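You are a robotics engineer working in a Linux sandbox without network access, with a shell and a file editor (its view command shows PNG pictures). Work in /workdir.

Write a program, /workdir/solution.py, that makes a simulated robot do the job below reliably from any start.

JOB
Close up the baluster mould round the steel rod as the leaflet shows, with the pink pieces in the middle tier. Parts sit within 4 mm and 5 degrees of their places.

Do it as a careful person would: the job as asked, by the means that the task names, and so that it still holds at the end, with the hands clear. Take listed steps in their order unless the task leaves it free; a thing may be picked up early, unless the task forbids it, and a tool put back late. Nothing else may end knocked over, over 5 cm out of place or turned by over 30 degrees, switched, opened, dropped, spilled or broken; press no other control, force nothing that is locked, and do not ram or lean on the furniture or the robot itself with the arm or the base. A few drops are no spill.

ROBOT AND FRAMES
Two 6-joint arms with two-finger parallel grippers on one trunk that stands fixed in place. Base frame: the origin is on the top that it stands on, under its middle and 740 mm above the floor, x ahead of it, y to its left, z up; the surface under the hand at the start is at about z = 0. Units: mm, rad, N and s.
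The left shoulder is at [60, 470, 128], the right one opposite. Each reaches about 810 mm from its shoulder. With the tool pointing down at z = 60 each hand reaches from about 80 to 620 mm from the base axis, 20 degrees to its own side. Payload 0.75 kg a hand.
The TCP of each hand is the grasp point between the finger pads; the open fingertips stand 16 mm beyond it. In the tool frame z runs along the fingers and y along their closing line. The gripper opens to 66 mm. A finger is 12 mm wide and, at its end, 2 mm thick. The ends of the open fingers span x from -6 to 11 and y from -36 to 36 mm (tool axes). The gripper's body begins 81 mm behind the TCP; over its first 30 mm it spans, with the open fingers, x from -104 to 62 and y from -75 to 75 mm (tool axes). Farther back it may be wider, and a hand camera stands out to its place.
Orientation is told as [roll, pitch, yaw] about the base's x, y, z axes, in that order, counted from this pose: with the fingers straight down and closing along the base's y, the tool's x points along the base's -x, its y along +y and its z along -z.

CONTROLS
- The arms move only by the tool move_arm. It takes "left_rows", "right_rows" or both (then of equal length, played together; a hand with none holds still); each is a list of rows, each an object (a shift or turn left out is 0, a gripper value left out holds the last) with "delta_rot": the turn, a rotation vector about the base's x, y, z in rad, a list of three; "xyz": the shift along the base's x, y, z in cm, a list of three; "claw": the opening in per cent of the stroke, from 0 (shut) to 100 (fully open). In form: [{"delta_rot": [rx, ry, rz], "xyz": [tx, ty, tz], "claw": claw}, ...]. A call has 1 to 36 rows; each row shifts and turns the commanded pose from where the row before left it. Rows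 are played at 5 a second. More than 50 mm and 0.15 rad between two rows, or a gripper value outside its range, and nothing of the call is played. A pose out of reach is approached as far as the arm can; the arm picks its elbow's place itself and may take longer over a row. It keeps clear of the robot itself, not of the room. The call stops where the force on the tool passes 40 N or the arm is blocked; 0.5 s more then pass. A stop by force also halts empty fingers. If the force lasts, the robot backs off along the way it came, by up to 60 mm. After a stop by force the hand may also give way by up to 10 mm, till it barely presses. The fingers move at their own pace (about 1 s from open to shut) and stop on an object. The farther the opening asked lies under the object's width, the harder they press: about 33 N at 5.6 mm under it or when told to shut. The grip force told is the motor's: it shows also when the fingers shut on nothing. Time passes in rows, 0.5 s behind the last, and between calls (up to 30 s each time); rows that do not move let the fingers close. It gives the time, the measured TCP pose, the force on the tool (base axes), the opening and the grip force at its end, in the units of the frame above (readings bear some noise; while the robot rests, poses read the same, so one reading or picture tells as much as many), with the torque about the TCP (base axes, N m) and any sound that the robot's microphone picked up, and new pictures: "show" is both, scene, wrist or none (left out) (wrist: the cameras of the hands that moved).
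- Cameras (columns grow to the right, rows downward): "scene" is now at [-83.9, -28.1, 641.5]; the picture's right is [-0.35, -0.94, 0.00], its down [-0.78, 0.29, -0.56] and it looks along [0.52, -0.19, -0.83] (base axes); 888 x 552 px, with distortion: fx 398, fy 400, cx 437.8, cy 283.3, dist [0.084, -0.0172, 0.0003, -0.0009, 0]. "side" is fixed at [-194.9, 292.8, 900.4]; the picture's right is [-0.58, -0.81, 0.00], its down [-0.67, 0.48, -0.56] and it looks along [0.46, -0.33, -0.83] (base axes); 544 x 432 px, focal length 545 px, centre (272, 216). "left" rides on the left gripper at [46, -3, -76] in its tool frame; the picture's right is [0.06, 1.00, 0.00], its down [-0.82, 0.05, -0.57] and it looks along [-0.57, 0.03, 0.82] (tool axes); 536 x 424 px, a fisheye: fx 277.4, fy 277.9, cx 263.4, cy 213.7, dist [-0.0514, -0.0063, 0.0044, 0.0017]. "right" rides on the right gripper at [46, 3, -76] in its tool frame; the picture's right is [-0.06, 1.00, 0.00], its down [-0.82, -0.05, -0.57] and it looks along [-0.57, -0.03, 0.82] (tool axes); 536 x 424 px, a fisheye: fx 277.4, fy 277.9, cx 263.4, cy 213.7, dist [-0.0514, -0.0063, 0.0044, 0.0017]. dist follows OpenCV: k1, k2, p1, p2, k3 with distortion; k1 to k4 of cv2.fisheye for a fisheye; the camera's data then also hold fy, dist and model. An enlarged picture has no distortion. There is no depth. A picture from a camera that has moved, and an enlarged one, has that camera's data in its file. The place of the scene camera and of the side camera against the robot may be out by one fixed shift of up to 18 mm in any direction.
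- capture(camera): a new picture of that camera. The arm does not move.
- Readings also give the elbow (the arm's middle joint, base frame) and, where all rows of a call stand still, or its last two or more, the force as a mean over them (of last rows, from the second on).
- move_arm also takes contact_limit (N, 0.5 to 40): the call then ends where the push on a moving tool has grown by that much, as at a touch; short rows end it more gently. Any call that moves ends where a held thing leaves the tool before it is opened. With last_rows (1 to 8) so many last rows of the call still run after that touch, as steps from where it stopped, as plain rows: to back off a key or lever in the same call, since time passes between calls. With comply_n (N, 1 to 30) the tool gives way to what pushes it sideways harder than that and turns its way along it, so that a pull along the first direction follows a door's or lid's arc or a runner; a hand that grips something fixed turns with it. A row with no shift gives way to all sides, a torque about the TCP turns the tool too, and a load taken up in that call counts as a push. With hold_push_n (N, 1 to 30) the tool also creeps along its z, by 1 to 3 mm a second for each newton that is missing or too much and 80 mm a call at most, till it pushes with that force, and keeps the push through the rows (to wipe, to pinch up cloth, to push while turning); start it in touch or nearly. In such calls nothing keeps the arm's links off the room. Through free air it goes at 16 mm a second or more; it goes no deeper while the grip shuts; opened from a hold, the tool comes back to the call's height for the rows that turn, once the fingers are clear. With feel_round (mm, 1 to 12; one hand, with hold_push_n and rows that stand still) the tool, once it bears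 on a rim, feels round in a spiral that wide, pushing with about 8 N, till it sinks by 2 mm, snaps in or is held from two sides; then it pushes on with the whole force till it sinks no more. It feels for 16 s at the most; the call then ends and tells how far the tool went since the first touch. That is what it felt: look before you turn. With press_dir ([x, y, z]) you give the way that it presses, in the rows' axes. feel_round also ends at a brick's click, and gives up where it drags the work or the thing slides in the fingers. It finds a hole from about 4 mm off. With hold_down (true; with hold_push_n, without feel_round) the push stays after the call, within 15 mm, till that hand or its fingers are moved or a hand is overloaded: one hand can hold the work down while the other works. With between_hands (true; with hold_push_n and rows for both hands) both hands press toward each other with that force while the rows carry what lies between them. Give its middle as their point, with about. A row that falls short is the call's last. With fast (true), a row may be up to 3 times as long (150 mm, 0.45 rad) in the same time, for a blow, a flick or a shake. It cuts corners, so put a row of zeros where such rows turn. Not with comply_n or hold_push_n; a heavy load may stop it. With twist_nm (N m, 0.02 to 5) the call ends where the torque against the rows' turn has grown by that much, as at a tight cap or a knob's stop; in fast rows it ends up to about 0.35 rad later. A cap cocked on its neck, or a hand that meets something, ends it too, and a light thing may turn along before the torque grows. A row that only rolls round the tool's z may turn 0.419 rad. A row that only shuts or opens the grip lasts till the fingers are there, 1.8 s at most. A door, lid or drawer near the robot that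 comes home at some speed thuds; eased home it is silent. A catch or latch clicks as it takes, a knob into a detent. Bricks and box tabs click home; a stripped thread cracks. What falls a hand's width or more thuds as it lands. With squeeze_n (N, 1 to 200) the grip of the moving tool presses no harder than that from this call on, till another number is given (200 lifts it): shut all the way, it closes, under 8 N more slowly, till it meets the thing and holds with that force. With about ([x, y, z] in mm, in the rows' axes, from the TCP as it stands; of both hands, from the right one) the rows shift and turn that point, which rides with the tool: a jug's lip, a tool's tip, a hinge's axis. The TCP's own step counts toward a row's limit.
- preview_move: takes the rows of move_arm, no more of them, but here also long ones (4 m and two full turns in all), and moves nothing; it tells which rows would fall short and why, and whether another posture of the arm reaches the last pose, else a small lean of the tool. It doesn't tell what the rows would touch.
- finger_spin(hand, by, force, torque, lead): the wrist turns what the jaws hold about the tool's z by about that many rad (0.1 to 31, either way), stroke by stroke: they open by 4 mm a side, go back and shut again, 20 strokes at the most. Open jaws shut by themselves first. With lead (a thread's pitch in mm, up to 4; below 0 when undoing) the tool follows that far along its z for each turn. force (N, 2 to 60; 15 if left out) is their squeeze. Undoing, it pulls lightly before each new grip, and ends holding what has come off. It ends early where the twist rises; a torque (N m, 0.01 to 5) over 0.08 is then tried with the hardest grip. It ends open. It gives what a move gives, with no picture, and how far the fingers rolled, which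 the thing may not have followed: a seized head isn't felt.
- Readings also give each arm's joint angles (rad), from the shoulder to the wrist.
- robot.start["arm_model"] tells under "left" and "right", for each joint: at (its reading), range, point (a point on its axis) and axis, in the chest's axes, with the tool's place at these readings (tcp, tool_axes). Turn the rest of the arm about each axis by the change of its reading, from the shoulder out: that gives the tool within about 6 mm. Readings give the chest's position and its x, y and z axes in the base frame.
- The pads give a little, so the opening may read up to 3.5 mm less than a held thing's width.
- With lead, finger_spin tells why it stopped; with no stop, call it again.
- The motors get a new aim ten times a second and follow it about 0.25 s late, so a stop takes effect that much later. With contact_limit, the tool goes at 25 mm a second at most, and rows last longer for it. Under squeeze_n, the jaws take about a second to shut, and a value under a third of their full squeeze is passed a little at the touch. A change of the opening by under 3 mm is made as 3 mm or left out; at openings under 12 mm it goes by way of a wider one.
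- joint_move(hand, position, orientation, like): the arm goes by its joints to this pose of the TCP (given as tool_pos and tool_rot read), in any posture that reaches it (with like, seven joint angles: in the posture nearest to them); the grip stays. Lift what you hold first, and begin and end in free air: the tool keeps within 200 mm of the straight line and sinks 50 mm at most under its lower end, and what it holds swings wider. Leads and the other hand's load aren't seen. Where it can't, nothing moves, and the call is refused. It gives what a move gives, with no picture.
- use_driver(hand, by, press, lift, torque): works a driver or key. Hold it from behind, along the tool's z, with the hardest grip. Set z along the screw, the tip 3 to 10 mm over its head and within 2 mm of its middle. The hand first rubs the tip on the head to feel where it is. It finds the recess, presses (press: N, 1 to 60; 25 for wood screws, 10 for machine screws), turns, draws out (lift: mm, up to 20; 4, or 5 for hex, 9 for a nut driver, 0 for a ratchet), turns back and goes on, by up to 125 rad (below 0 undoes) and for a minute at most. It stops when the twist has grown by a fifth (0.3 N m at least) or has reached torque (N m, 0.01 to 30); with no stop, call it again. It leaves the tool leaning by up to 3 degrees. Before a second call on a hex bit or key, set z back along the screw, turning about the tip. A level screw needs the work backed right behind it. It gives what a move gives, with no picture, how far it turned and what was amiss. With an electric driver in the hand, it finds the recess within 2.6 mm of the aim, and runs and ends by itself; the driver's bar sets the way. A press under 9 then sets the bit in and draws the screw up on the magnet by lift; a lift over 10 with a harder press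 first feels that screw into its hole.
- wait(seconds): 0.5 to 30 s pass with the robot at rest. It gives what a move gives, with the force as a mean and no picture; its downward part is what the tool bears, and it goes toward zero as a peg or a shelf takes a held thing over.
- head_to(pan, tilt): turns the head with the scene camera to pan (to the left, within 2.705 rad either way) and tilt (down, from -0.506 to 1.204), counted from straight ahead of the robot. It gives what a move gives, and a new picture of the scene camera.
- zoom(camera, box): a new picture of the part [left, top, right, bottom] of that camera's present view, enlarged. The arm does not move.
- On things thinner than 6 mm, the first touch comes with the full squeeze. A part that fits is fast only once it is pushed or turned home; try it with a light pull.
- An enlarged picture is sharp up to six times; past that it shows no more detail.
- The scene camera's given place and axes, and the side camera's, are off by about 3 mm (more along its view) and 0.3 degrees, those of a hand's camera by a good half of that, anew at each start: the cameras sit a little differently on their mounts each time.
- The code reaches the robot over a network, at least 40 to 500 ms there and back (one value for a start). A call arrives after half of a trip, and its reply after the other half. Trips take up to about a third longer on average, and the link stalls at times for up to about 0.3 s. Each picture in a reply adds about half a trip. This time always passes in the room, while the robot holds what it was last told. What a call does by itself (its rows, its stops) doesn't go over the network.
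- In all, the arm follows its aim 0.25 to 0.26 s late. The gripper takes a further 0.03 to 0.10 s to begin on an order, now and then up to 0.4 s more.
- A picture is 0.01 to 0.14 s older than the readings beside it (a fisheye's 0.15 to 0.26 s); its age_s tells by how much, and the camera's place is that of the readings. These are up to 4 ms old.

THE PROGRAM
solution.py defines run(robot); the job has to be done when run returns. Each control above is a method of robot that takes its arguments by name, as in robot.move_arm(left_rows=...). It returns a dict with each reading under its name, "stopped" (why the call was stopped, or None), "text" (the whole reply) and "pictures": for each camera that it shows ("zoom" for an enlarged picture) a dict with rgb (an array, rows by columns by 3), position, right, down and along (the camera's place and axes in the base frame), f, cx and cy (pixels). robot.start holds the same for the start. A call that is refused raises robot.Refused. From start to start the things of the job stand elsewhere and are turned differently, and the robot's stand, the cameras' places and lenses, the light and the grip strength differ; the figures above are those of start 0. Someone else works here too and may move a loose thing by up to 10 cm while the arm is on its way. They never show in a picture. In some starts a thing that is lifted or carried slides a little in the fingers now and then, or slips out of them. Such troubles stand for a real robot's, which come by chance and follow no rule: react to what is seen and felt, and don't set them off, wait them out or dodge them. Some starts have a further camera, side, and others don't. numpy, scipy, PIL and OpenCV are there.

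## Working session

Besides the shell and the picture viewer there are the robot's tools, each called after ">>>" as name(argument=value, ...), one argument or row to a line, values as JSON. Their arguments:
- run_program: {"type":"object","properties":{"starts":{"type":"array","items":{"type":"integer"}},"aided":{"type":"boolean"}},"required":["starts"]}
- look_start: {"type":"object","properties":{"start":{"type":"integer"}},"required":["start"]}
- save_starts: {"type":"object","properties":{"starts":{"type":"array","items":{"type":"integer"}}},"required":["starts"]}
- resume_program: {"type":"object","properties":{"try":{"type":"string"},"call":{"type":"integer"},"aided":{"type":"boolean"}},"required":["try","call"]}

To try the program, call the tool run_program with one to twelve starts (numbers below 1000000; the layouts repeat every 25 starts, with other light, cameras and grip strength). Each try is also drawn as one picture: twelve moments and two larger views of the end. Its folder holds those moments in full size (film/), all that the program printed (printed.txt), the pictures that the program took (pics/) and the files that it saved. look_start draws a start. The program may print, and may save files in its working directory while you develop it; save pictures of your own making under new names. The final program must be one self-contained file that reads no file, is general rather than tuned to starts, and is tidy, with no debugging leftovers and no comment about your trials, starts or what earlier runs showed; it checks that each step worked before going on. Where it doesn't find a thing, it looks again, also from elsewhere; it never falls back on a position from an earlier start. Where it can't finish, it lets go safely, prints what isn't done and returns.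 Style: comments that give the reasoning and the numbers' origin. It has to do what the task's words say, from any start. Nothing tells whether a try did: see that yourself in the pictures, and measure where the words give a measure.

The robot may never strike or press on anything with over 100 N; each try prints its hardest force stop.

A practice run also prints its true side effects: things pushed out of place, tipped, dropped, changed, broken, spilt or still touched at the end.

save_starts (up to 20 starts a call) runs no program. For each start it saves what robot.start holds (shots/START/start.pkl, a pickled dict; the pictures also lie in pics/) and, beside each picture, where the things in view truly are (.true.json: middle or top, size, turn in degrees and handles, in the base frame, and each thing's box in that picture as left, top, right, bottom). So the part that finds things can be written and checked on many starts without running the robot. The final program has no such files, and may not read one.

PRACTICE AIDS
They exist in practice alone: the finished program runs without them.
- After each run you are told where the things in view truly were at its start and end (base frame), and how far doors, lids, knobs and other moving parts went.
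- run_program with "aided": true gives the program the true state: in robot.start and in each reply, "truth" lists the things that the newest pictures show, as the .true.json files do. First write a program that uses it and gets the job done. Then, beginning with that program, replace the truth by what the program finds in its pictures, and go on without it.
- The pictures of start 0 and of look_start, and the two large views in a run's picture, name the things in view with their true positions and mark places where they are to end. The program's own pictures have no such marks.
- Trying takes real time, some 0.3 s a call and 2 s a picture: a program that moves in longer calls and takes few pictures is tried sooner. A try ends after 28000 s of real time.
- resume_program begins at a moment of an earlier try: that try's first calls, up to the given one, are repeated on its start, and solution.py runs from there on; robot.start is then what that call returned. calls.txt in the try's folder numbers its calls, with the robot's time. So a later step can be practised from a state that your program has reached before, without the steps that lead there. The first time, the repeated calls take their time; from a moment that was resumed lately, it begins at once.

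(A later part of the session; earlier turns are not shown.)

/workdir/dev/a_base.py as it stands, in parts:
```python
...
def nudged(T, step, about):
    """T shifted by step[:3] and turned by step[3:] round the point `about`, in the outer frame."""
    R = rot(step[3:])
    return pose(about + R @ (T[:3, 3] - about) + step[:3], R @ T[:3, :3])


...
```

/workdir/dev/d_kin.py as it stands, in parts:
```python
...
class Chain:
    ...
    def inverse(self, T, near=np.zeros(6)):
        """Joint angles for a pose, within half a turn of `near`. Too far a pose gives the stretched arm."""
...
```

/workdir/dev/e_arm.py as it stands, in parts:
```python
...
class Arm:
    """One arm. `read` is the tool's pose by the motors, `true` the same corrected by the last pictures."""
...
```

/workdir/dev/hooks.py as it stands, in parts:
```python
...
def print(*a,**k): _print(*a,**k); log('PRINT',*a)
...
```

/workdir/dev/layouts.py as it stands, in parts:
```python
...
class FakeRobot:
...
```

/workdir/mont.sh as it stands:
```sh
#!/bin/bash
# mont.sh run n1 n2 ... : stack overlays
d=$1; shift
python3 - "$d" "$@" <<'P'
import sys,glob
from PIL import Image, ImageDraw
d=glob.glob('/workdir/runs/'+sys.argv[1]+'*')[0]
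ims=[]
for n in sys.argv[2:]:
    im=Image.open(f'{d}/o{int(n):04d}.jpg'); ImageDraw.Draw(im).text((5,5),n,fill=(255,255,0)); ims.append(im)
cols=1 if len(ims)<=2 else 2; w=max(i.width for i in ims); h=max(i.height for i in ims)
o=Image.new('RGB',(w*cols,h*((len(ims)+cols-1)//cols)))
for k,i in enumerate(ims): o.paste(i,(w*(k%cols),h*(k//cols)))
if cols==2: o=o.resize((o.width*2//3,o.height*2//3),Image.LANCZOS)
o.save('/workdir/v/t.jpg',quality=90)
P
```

View /workdir/runs/010_start4/film.png

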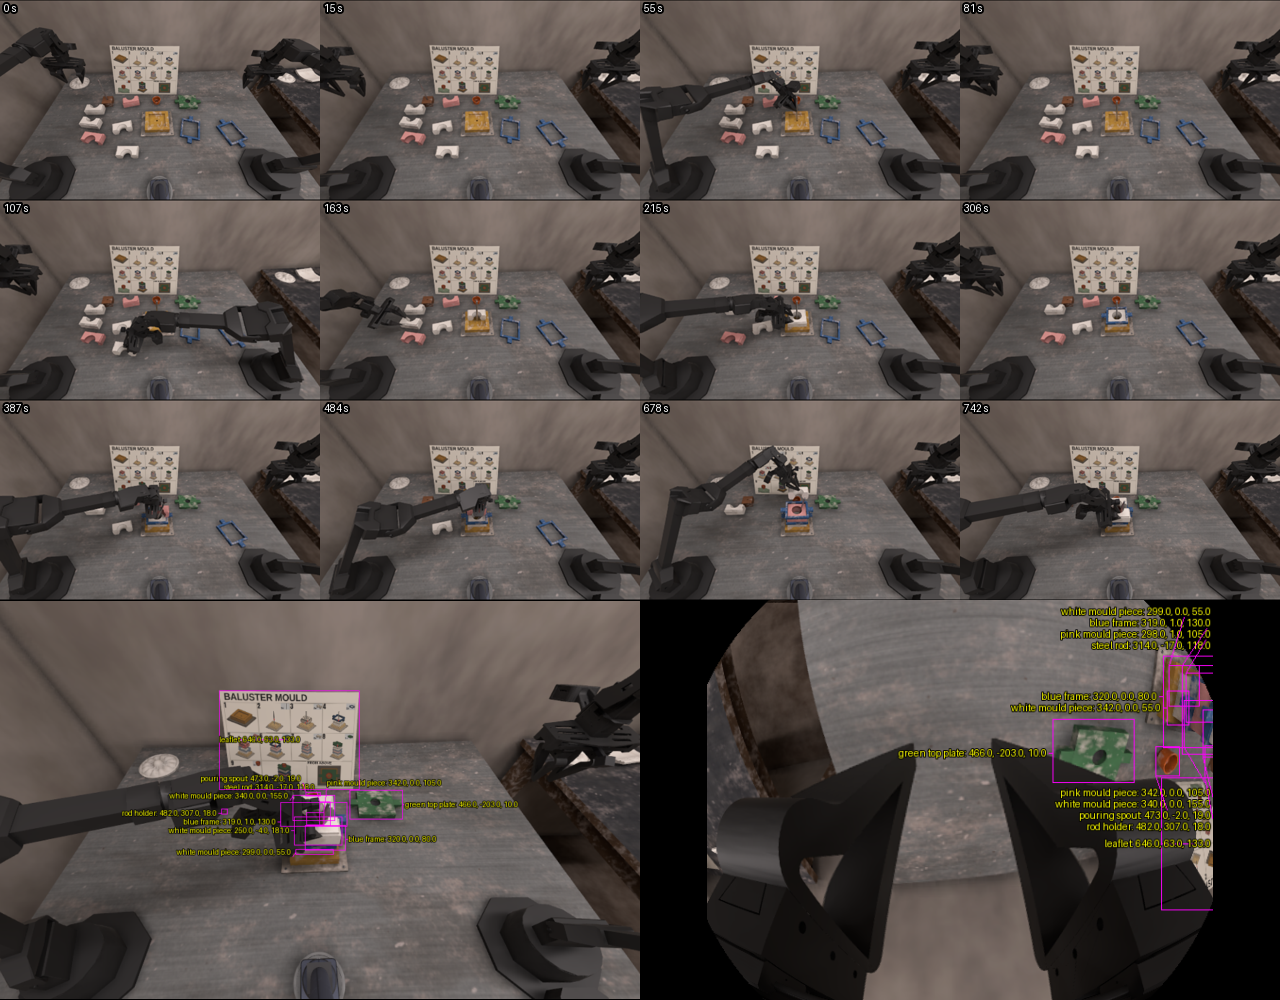

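```bash
cd /workdir && grep -h -A1 -E "grip (1[89]|2[0-3])\.[0-9] [23]" runs/010_*/log.txt >/dev/null; for s in 4 1 8 10; do grep -E "PICK|grip|off\[|in\[" runs/010_start$s/log.txt | awk '/PICK/{p=$0} /off\[/{o=$0} /grip/&&$NF>10{g=$0;w=1} /in\[/&&w{w=0; sub(/.*PICK/,"",p); sub(/cost.*/,"",p); sub(/.*off/,"",o); sub(/moved.*/,"",o); i=$0; sub(/.*in\[/,"[",i); sub(/.*grip/,"",g); print p,o,g,i}'; done | sed 's/  */ /g'; ./mont.sh 010_start4 160 164
```

```text
 rod left lean40d [-0.1 -0.4 0.2 -0.1 -0.2 -0.6] 6.9 30.2 [-0.6 0.8 3. -0.1 -1.7 -0.5]
 white half right lean34u [ 0.2 -0.3 -0.7 -0.4 0.1 -0.4] 22.5 29.6 [ 2.2 0.3 -0.1 0.1 -0.5 4.5]
 white half left lean34u [ 1.2 0.1 4.3 -0.2 -1.4 -0.2] 22.3 29.6 [ 0.9 -1.8 0.5 0.3 -0.1 3.9]
 frame right lean24u [ 0.6 -1.2 -0.3 0. -0.1 -0.5] 21.0 30.5 [ 0.5 -0.6 -0.3 0.2 0.2 -0.4]
 pink half left lean33u [ 0.8 0.2 0.5 -0.2 -0.4 0.1] 18.9 30.3 [ 2.1 -3.7 5.1 25.5 13.7 -0.6]
 pink half left lean33u [-0.8 0.2 0.7 -0. -0.1 -0.1] 18.9 30.0 [ -1.7 -7. 3.1 24. -13.5 0.1]
 frame right lean24u [-0.1 0.7 -0.8 -0.5 0.3 0.1] 21.0 29.8 [ 0.1 0. -1.3 -0.4 0.5 -0.1]
 white half left lean34u [ 0.4 0.4 0.4 -0.1 -1. 0.2] 22.5 30.3 [-0.6 2. -0.3 -1.8 0.4 -3.2]
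 white half left lean34u [-0.9 -0.6 -0.3 0.1 -0.1 -0. ] 22.5 30.1 [ 0.7 -1.9 -0.3 -0.2 -0.1 4.2]
 rod left lean50d [-1.9 -0. -3.4 0.2 0.6 -0.2] 6.8 32.9 [-0.4 0.4 0.1 0.1 -2.4 -0.1]
 white half right lean34u [ 0.4 -1. 0.9 -0.1 0.2 -0.2] 22.0 32.8 [ 0.4 -1. 0.9 1.7 -0.2 -0.2]
 rod left lean40d [ 1.1 0.5 -0.9 0.1 0. -0.1] 7.0 23.3 [ 0.2 -2.8 0.6 0.5 -1.2 -0.1]
 white half left lean34u [ 0.7 0. 0.5 -0.2 -0.6 -0.5] 22.7 23.4 [-0.2 -1.3 0.8 0.8 0. 1.3]
 rod left lean40d [-0.4 0.5 -0.2 0.4 0. 0.3] 6.8 30.6 [-0.7 -0.9 4. 0.9 -3. 0.2]
 white half left lean34u [-0.2 -0.2 0.7 -0.5 -0.1 0.4] 21.1 30.6 [-0.6 -1.2 0.8 0.2 0.2 -0.2]
 white half left lean34u [ 0.1 2.7 -1.9 0.9 0.1 0.7] 21.4 31.6 [ 0.3 2.5 -0.7 -0.1 0. 2.6]
```

View /workdir/v/t.jpg

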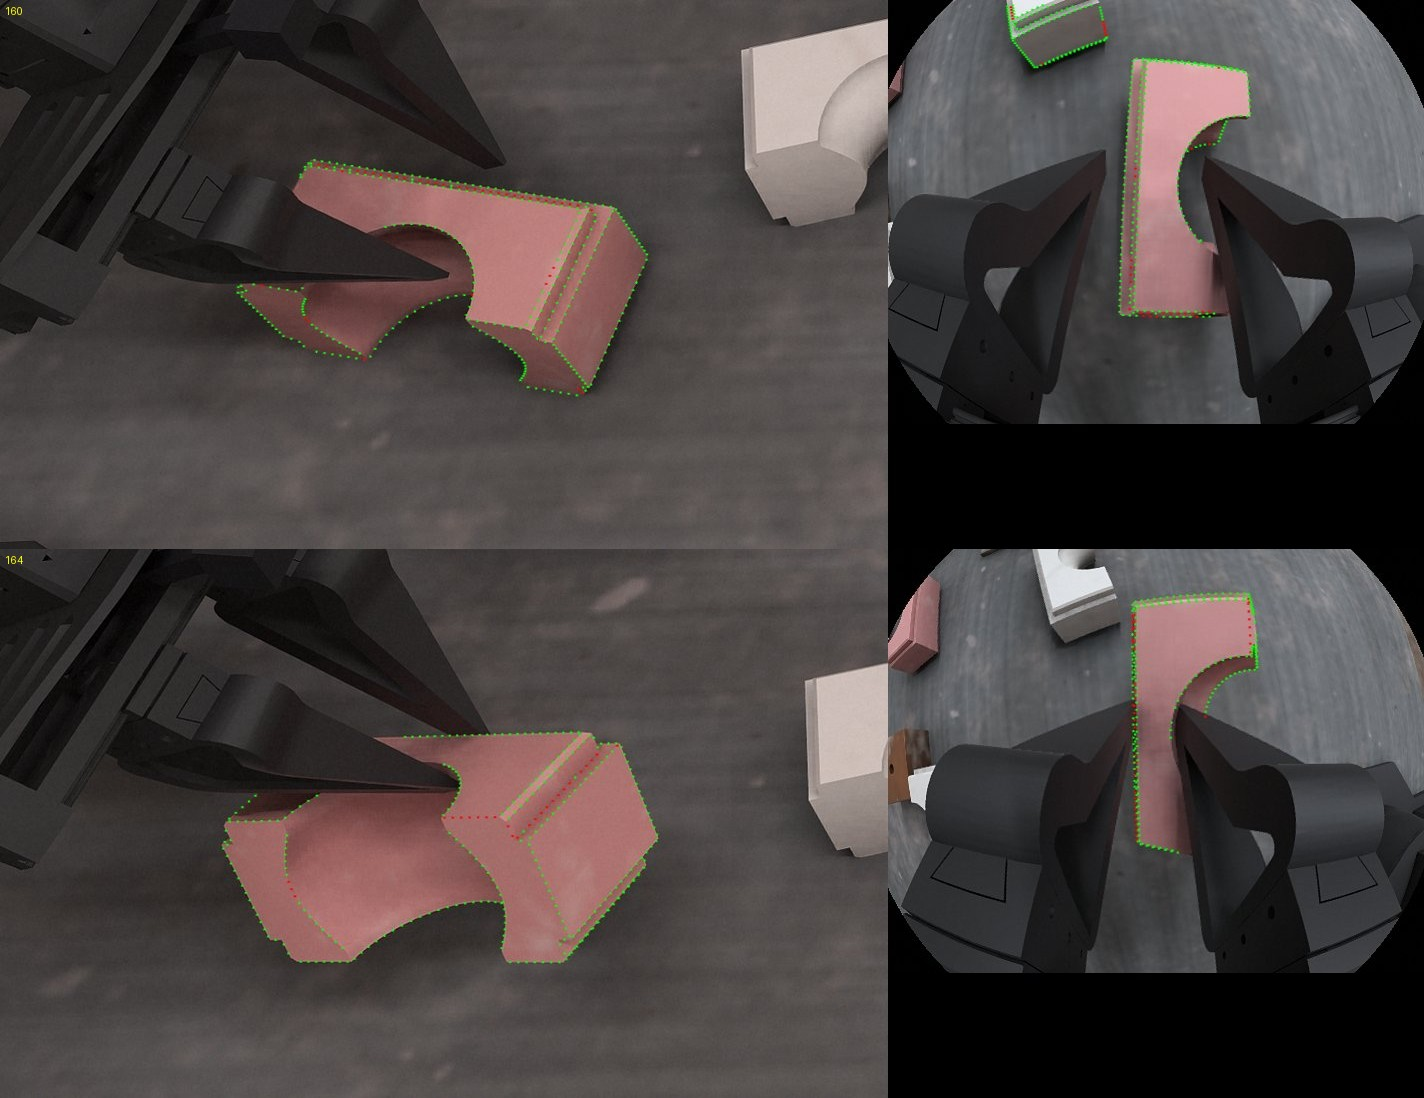

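```bash
cd /workdir && grep -E '^\[(4[4-9]|5[0-9]) ' runs/010_start8/log.txt | grep -E "PICK|travel" | cut -c1-160; cat > /tmp/a.py <<'E'
exec(open('/workdir/dev/idlib.txt').read())
np.set_printoptions(precision=2,suppress=True,linewidth=200)
ch=Arm(FakeRobot(8),'left').chain; print(ch.limits.T)
for k,name,args,rep,cmd in recs('/workdir/runs/010_start8/rec.pkl'):
    if k in(65,66,67,70,71):
        c=cmd[0]; q=ch.inverse(c); Q=[]
        for row in args['left_rows']:
            c=nudged(c,np.r_[np.array(row.get('xyz',[0,0,0]))*10,row.get('delta_rot',[0,0,0])],c[:3,3]); q=ch.inverse(c,q); Q.append(q)
        print(k,len(Q),Q[0],Q[-1],rep['left_joint angles'],rep['stopped'],[l for l in rep['text'].split('\n') if ':' not in l[:25] or 'short' in l])
E
python3 /tmp/a.py; grep -E "PICK|PRINT|STOCK|m0\.[0-6]" runs/010_start1/log.txt | cut -c1-250 | sed 's/  */ /g' | head -24
```

```text
[47 t69] PICK white half left lean34u cost2.4 [176.2 209.    0.1] r[   0.     0.1 -112.6] entry (0, 48, 38)
[49 t80]   travel left miss [-1.3  3.4  1.7] q [-0.57, 0.06, 2.02, -0.59, 1.15, 4.72]
[[-3.05 -1.62 -0.16 -3.05 -1.83 -3.05]
 [ 3.05  1.42  2.91  3.05  2.2   3.05]]
65 36 [-0.68  0.1   1.95 -0.7   1.12 -1.58] [-0.69  0.34  1.01 -0.56  1.61 -5.28] [0.686, -0.075, 0.0, 1.517, 0.579, 1.634, 3.056] None ['left hand out of reach, approached as far as the arm can: row 20 (row 20: joint 6 at its end (1 is at the shoulder); short by 5.0 mm and 0.122 rad)', "left joints allow a turn about the tool's z of: [6.109, 0.0]"]
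66 36 [-0.69  0.36  1.   -0.56  1.61  0.88] [-0.69  0.64  1.2  -0.59  1.06 -2.13] [0.684, -0.073, 0.0, 1.515, 0.579, 1.634, 3.056] None ['left hand out of reach, approached as far as the arm can: row 1 (row 1: joint 6 at its end (1 is at the shoulder); short by 4.0 mm and 0.122 rad)', "left joints allow a turn about the tool's z of: [6.109, 0.0]"]
67 3 [-0.69  0.64  1.2  -0.59  1.06 -2.13] [-0.69  0.65  1.19 -0.59  1.06 -2.13] [0.681, -0.073, 0.0, 1.522, 0.579, 1.628, 3.056] None ["left joints allow a turn about the tool's z of: [6.109, 0.0]"]
70 32 [-0.7   0.61  1.21 -0.57  1.06 -2.02] [-0.78  0.78  1.32 -0.61  0.4  -0.21] [1.004, -0.15, 0.0, 1.876, -0.166, 0.808, 1.789] None ["left joints allow a turn about the tool's z of: [4.712, -1.222]"]
71 31 [-0.78  0.7   1.33 -0.58  0.4  -0.2 ] [-0.56  1.05  1.11 -1.25  0.49 -0.5 ] [0.557, 0.082, 0.0, 1.852, 0.581, 0.745, 1.878] None ["left joints allow a turn about the tool's z of: [4.887, -1.047]"]
[18 t14] STOCK leaflet [ 566. -137.6 -0. ] -90 | rod holder [537.3 152.1 -0. ] 19 | white half [152.6 95.5 -0. ] -99 | white half [229.6 86.4 0.1] -87 | white half [369.3 259.3 0.3] 93 | white half [450.7 216.1 0.2] 91 | pink half [395.7
[18 t14] PICK rod left lean50d cost1.7 [537.3 152.1 6. ] r[-0.1 -0.1 78.6] entry (0, 0, 58)
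[35 t49] see x3 0.5s m0.68 88/160 56/212 dh [ 0.9 0.2 0.2 2.2 -0.7 -0. ] in[-0.4 0.4 0.1 0.1 -2.4 -0.1]
[51 t79] PICK white half left lean34u cost2.5 [152.6 95.5 -0. ] r[ 0. 0.1 -98.6] entry (-45, 48, 38)
[63 t104] see x5 0.8s m0.47 40/339 19/318 79/158 89/31 dh [ 1.5 1. 0.5 -0.2 0.4 -0.1] off[ 4.8 -5.8 13.8 -2. -0.8 -6.1] moved[ 1.3 -1.3 6.8]
[63 t104] PRINT far half of tier 1: the white half isn't where it was
[122 t114] STOCK leaflet [ 566. -137.6 -0. ] -90 | rod holder [536.2 152.1 -0.1] 19 | white half [229.6 86.4 0.1] -87 | pink half [395.7 95.6 0. ] 127 | pink half [240.9 258.9 0.3] -73 | frame [ 325.1 -500.5 -0.2] 52 | frame [ 101.2 -17
[124 t147] PICK white half right lean34u cost2.1 [146.7 81.9 -0. ] r[ 0. 0.1 -92.7] entry (0, 48, 38)
[157 t210] PICK white half left lean34u cost2.7 [369.4 263. 0.6] r[ 0.1 -0.3 93.4] entry (0, 48, 38)
[161 t219] see x5 0.9s m0.27 6/145 4/198 19/220 71/284 dh [ 0.9 4.3 1. 1.2 -0.5 0.7] off[ 0.4 -28.2 3.5 -11.1 37.2 73.3] moved[1.7 0.5 0.5]
[161 t219] PRINT near half of tier 1: the white half isn't where it was
[217 t226] STOCK leaflet [ 566. -137.6 -0. ] -90 | rod holder [536.1 152.1 -0.1] 19 | white half [229.6 86.4 0. ] -87 | pink half [395.7 95.6 -0. ] 127 | frame [ 325.1 -500.4 -0.2] 52 | frame [ 101.1 -172.9 0.2] 99 | top plate [ 474.1 -
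[217 t226] PICK white half left lean34u cost2.7 [450.5 216.1 0.2] r[ 0. -0.1 91.1] entry (0, 48, 38)
[219 t258] PRINT left arm stopped: stopped in row 12 (left hand): the force on the tool passed its limit at 40 N (the readings are from after the stop); the commanded pose is now the measured one
[219 t258] PRINT near half of tier 1: the left arm met something on its way
[234 t264] STOCK leaflet [ 566. -137.6 -0. ] -90 | rod holder [536.1 152.1 -0.1] 19 | white half [229.6 86.4 0. ] -87 | pink half [395.7 95.6 -0. ] 127 | frame [ 325.1 -500.5 -0.2] 52 | frame [ 101.1 -172.9 0.3] 99 | top plate [ 474.1 -
[234 t264] PICK white half left lean34u cost2.6 [337.5 339. 0.1] r[ 0.1 -0. 42.8] entry (0, 48, 38)
[255 t297] PRINT near half of tier 1: the fingers shut to 0.0 mm on the white half
[271 t305] STOCK leaflet [ 566. -137.6 -0. ] -90 | rod holder [536.1 152.1 -0.1] 19 | white half [229.6 86.4 0. ] -87 | pink half [395.7 95.6 -0. ] 127 | frame [ 325.1 -500.5 -0.2] 52 | frame [ 101.1 -172.9 0.3] 99 | top plate [ 474. -
[271 t305] PICK white half left lean34u cost2.5 [337.5 339. 0.2] r[ 0.1 -0. 42.8] entry (0, 48, 38)
[277 t320] PRINT left arm stopped: stopped in row 15 (left hand): the arm was blocked (forearm on something outside); the commanded pose is now the measured one
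[279 t321] see x3 0.2s m0.54 0/0 70/10 0/0 0/0 dh [0. 0. 0. 0. 0. 0.] off[ 51.3 -96.1 124.8 91.4 -125.1 1.4] moved[0. 0. 0.]
[279 t321] PRINT near half of tier 1: the white half isn't where it was
[280 t324] PRINT left arm stopped: stopped in row 11 (left hand): the arm was blocked (upper arm on something outside); the commanded pose is now the measured one
```

```bash
cd /workdir && ls && wc -l dev/* && cat build.sh && cat dev/a_base.py dev/b_shapes.py
```

```text
build.sh
dev
dev_old
mont.sh
pics
runs
shots
solution.py
start0
v
    78 dev/a_base.py
   222 dev/b_shapes.py
   369 dev/c_vision.py
    62 dev/d_kin.py
   189 dev/e_arm.py
   218 dev/f_plan.py
   376 dev/g_job.py
    13 dev/geo.py
   121 dev/hooks.py
    27 dev/idlib.txt
    15 dev/layouts.py
    27 dev/m1.py
    13 dev/m2.py
    35 dev/m3.py
    18 dev/m4.py
    20 dev/m5.py
    10 dev/m6.py
    20 dev/m7.py
    23 dev/m8.py
    71 dev/m9.py
    14 dev/t_plan.txt
    23 dev/tools.py
    41 dev/x1.py
    56 dev/x2.py
    36 dev/x3.py
  2097 total
#!/bin/sh
# build.sh [extra dev files]: with no arguments, the clean program
cd /workdir; cat dev/[a-z]_*.py "$@" > solution.py; python3 -c "import ast;ast.parse(open('solution.py').read())"; wc -l solution.py
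import copy
from collections import namedtuple

import cv2
import numpy as np
from scipy.spatial.transform import Rotation

UP = np.array([0.0, 0.0, 1.0])


# ----------------------------------------------------------------------------- poses
def rot(vector):
    return Rotation.from_rotvec(np.asarray(vector, float)).as_matrix()


def rotvec(matrix):
    return Rotation.from_matrix(matrix).as_rotvec()


def pose(position=(0, 0, 0), rotation=None):
    T = np.eye(4)
    T[:3, 3] = position
    if rotation is not None:
        T[:3, :3] = rotation
    return T


def flat(x, y, z, yaw):
    return pose((x, y, z), rot(UP * yaw))


def inv(T):
    return pose(-T[:3, :3].T @ T[:3, 3], T[:3, :3].T)


def apply(T, points):
    return np.asarray(points, float) @ T[:3, :3].T + T[:3, 3]


def shifted(T, shift):
    return pose(T[:3, 3] + shift, T[:3, :3])


def nudged(T, step, about):
    """T shifted by step[:3] and turned by step[3:] round the point `about`, in the outer frame."""
    R = rot(step[3:])
    return pose(about + R @ (T[:3, 3] - about) + step[:3], R @ T[:3, :3])


def between(A, B):
    """The shift and the turn that take pose A to pose B."""
    return np.r_[B[:3, 3] - A[:3, 3], rotvec(B[:3, :3] @ A[:3, :3].T)]


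def blend(A, B, share):
    return nudged(A, between(A, B) * share, A[:3, 3])


def yaw_of(T):
    return np.arctan2(T[1, 0], T[0, 0])


def tilt_of(T):
    return np.degrees(np.arccos(np.clip(T[2, 2], -1, 1)))


def wrap(angle, period=2 * np.pi):
    return (angle + period / 2) % period - period / 2


def norm(vector):
    return float(np.linalg.norm(vector))


def first(pair):
    return pair[0]


# ----------------------------------------------------------------------------- shapes
def ring(radius, z, start=0.0, end=2 * np.pi):
    angle = np.linspace(start, end, 40)
    return np.c_[radius * np.cos(angle), radius * np.sin(angle), np.full(40, z)]


def outline(corners, z):
    """The sides of a closed polygon at height z."""
    points = [(x, y, z) for x, y in corners]
    return list(zip(points, points[1:] + points[:1]))


def oblong(a, b):
    return [(a, b), (-a, b), (-a, -b), (a, -b)]


def prism(corners, low, high):
    return outline(corners, low) + outline(corners, high) + [((x, y, low), (x, y, high)) for x, y in corners]


def in_box(P, a, b, low, high):
    return (abs(P[..., 0]) < a) & (abs(P[..., 1]) < b) & (P[..., 2] > low) & (P[..., 2] < high)


def radius_of(P):
    return np.hypot(P[..., 0], P[..., 1])


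def lattice(low, high, pitch):
    axes = [np.linspace(a, b, int((b - a) / pitch) + 2) for a, b in zip(low, high)]
    return np.stack(np.meshgrid(*axes), -1).reshape(-1, 3)


def box_points(low, high, pitch):
    grid = lattice(low, high, pitch)
    return grid[np.any((grid == low) | (grid == high), 1)]


class Shape:
    """A part as the cameras see it: points on its sharp edges and a test for what is solid.

    `cones` lists round walls as (r_low, z_low, r_high, z_high): their outline depends on the view.
    """

    def __init__(self, colour, lines, solid, cones=(), pitch=2.5, boxes=None):
        self.colour, self.solid, self.cones = colour, solid, cones
        points, tangents = [], []
        for line in lines:
            line = np.asarray(line, float)
            steps = np.diff(line, axis=0)
            run = np.r_[0, np.cumsum(np.linalg.norm(steps, axis=1))]
            count = max(1, int(run[-1] / pitch))
            at = (np.arange(count) + 0.5) * run[-1] / count
            points.append(np.stack([np.interp(at, run, line[:, k]) for k in range(3)], 1))
            tangents.append(steps[np.searchsorted(run, at) - 1])
        self.points = np.concatenate(points)
        self.tangents = np.concatenate(tangents)
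        self.tangents /= np.linalg.norm(self.tangents, axis=1, keepdims=True)
        self.low, self.high = self.points.min(0), self.points.max(0)
        self.middle = (self.low + self.high) / 2
        self.reach = np.linalg.norm(self.points - self.middle, axis=1).max()
        grid = lattice(self.low + 0.5, self.high - 0.5, 3.5)
        self.filling = grid[solid(grid)]
        self.boxes = boxes or [(self.low, self.high)]

    def edges(self, eye):
        """Edge points and their directions for a camera at `eye`, all in the part's frame."""
        points, tangents = [self.points], [self.tangents]
        for r0, z0, r1, z1 in self.cones:
            # A ray grazes a cone where the wall's normal is square to it.
            grazing = (r0 + (r1 - r0) / (z1 - z0) * (eye[2] - z0)) / max(radius_of(eye), 1e-6)
            if abs(grazing) < 1:
                for side in (1, -1):
                    angle = np.arctan2(eye[1], eye[0]) + side * np.arccos(grazing)
                    out = np.array([np.cos(angle), np.sin(angle), 0])
                    low, run = out * r0 + UP * z0, out * (r1 - r0) + UP * (z1 - z0)
                    share = np.arange(1, norm(run), 2.0) / norm(run)
                    points.append(low + share[:, None] * run)
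                    tangents.append(np.tile(run / norm(run), (len(share), 1)))
        return np.concatenate(points), np.concatenate(tangents)


def half_shape(colour, waist, a=50.03, b=43.87, sa=46.04, sb=39.86, h=8, H=50, ch=1.5, mouth=25.82, lip=4):
    """Half a tier. Origin: the cavity's axis at the foot; the parting face is y = 0, the back at +y."""
    def cavity(z):
        return mouth + (waist - mouth) * np.sin(np.pi * np.clip((z - lip) / (H - 2 * lip), 0, 1))

    def open_outline(x, y, z):
        return [((x, 0, z), (x, y, z)), ((x, y, z), (-x, y, z)), ((-x, y, z), (-x, 0, z))]

    lines = []
    for face, edge, shoulder in ((0, ch, h), (H, H - ch, H - h)):
        lines += open_outline(sa - ch, sb - ch, face) + open_outline(sa, sb, edge)
        lines += open_outline(sa, sb, shoulder) + open_outline(a, b, shoulder) + [ring(mouth, face, 0, np.pi)]
        for s in (1, -1):
            lines += [((s * mouth, 0, face), (s * (sa - ch), 0, face)), ((s * sa, 0, shoulder), (s * a, 0, shoulder))]
            lines += [((s * sa, y, edge), (s * sa, y, shoulder)) for y in (0, sb)]
    z = np.linspace(lip, H - lip, 23)
    for s in (1, -1):
        lines += [((s * a, y, h), (s * a, y, H - h)) for y in (0, b)] + [np.c_[s * cavity(z), 0 * z, z]]

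    def solid(P):
        inset = np.clip(abs(P[..., 2] - H / 2) - (H / 2 - ch), 0, None)
        block = in_box(P, a, b, h, H - h) | in_box(P, sa - inset, sb - inset, 0, H)
        return block & (P[..., 1] > 0) & (radius_of(P) > cavity(P[..., 2]))

    return Shape(colour, lines, solid)


def lugged_outline(a, b, L, w):
    side = [(a, -b), (a, -w), (L, -w), (L, w), (a, w), (a, b)]
    return side + [(-x, -y) for x, y in side]


def lugged_boxes(a, b, L, w, H):
    return [((-a, -b, 0), (a, b, H)), ((-L, -w, 0), (L, w, H))]


def frame_shape(a=56.74, b=50.75, L=81.75, w=10.8, H=14.4, pa=46.97, pb=40.93):
    def solid(P):
        return (in_box(P, a, b, 0, H) | in_box(P, L, w, 0, H)) & ~in_box(P, pa, pb, -1, H + 1)

    lines = prism(lugged_outline(a, b, L, w), 0, H) + prism(oblong(pa, pb), 0, H)
    return Shape("blue", lines, solid, boxes=lugged_boxes(a, b, L, w, H))


def plate_shape(a=56.75, b=50.74, L=81.8, w=10.85, H=19.43, hole=15.85, recess=8.7):
    def solid(P):
        body = (in_box(P, a, b, 0, H) | in_box(P, L, w, 0, H)) & (radius_of(P) > hole)
        return body & ~in_box(P, 47, 41, -1, recess)

    lines = prism(lugged_outline(a, b, L, w), 0, H) + [ring(hole, H), ring(hole, recess)]
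    return Shape("green", lines, solid, boxes=lugged_boxes(a, b, L, w, H))


def base_shape(a=65.77, b=59.78, low=8.2, H=36.8, pa=47.02, pb=40.93, floor=30, hole=4.4):
    def solid(P):
        return in_box(P, a, b, 0, H) & ~in_box(P, pa, pb, floor, H + 1)

    lines = prism(oblong(a, b), low, H) + prism(oblong(pa, pb), floor, H) + [ring(hole, floor)]
    return Shape("yellow", lines, solid, boxes=[((-a, -b, 0), (a, b, H)), ((-a - 20, -b - 20, 0), (a + 20, b + 20, low))])


def spout_shape(top=26, H=38, foot=23, neck=10, inner=22.9, bore=12.3, ledge=12.1, plug=15):
    def solid(P):
        r, z = radius_of(P), P[..., 2]
        outer = np.where(z > neck, foot + (top - foot) * (z - neck) / (H - neck), plug)
        return (z > 0) & (z < H) & (r < outer) & (r > np.where(z > ledge, outer - (top - inner), bore))

    lines = [ring(top, H), ring(inner, H), ring(foot, neck), ring(bore, ledge), ring(plug, 0)]
    return Shape("orange", lines, solid, cones=[(foot, neck, top, H)], pitch=2)


def rod_shape(r=4, H=190):
    def solid(P):
        return (radius_of(P) < r - 0.1) & (P[..., 2] > 0) & (P[..., 2] < H)

    return Shape("steel", [ring(r, 0), ring(r, H)], solid, cones=[(r, 0, r, H)], pitch=1)


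def holder_shape(a=29.75, H=35.7):
    return Shape("brown", prism(oblong(a, a), 0, H), lambda P: in_box(P, a, a, 0, H))


def leaflet_shape(a=210, H=297):
    """An A3 sheet. Origin: the middle of its foot; it stands leaning back."""
    return Shape("paper", prism(oblong(a, 1), 0, H), lambda P: in_box(P, a, 1, 0, H), boxes=[((-a, -1, 0), (a, 80, H))])


class Hand:
    """The gripper as a solid in the tool frame, measured on pictures of it. The tips are at z = 16."""

    middle, reach = np.array([0.0, 0.0, -100.0]), 150.0
    RAIL = ((-24, -75, -100), (24, 75, -74))
    WRIST = ((-30, -32, -230), (30, 32, -100))
    CAMERA = ((24, -14, -94), (62, 14, -72))
    MOUNT = ((-110, -24, -137), (-55, 24, -86))
    BRACKET = ((-55, -12, -125), (-24, 12, -98))

    def __init__(self, opening, boxes=(RAIL, WRIST, CAMERA, MOUNT, BRACKET)):
        self.opening, self.boxes = opening, boxes

    def finger(self, back):
        """Half width, inner and outer face of a finger, `back` mm behind its tip."""
        half = self.opening / 2
        return np.minimum(5.5 + 0.34 * back, 29), half + 0.1 * back, half + 2 + np.minimum(0.45 * back, 24)

    def solid(self, P):
        back = 16 - P[..., 2]
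        width, inner, outer = self.finger(back)
        across = abs(P[..., 1])
        hit = (back > -1) & (back < 92) & (abs(P[..., 0]) < width + 1) & (across > inner - 1) & (across < outer + 1)
        for low, high in self.boxes:
            hit |= np.all((P > low) & (P < high), -1)
        return hit

    def finger_points(self):
        back = np.arange(0, 92, 7.0)
        width, inner, outer = self.finger(back)
        rib = 5.5 + 0.1 * back  # the outer side is only a rib
        return np.concatenate([np.c_[a * x, s * y, 16 - back]
                               for a in (-1, 0, 1) for s in (-1, 1) for x, y in ((width, inner), (rib, outer))])

    def body_points(self):
        return np.concatenate([box_points(low, high, 16) for low, high in self.boxes])


class Forearm:
    """What the forearm hides: a bar along z, from the wrist to the elbow."""

    middle, reach = np.array([0.0, 0.0, 140.0]), 180.0

    @staticmethod
    def solid(P):
        return radius_of(P) < 36


WHITE, PINK = half_shape("white", 17), half_shape("pink", 34)
FRAME, PLATE, BASE, SPOUT = frame_shape(), plate_shape(), base_shape(), spout_shape()
ROD, HOLDER, LEAFLET = rod_shape(), holder_shape(), leaflet_shape()
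```

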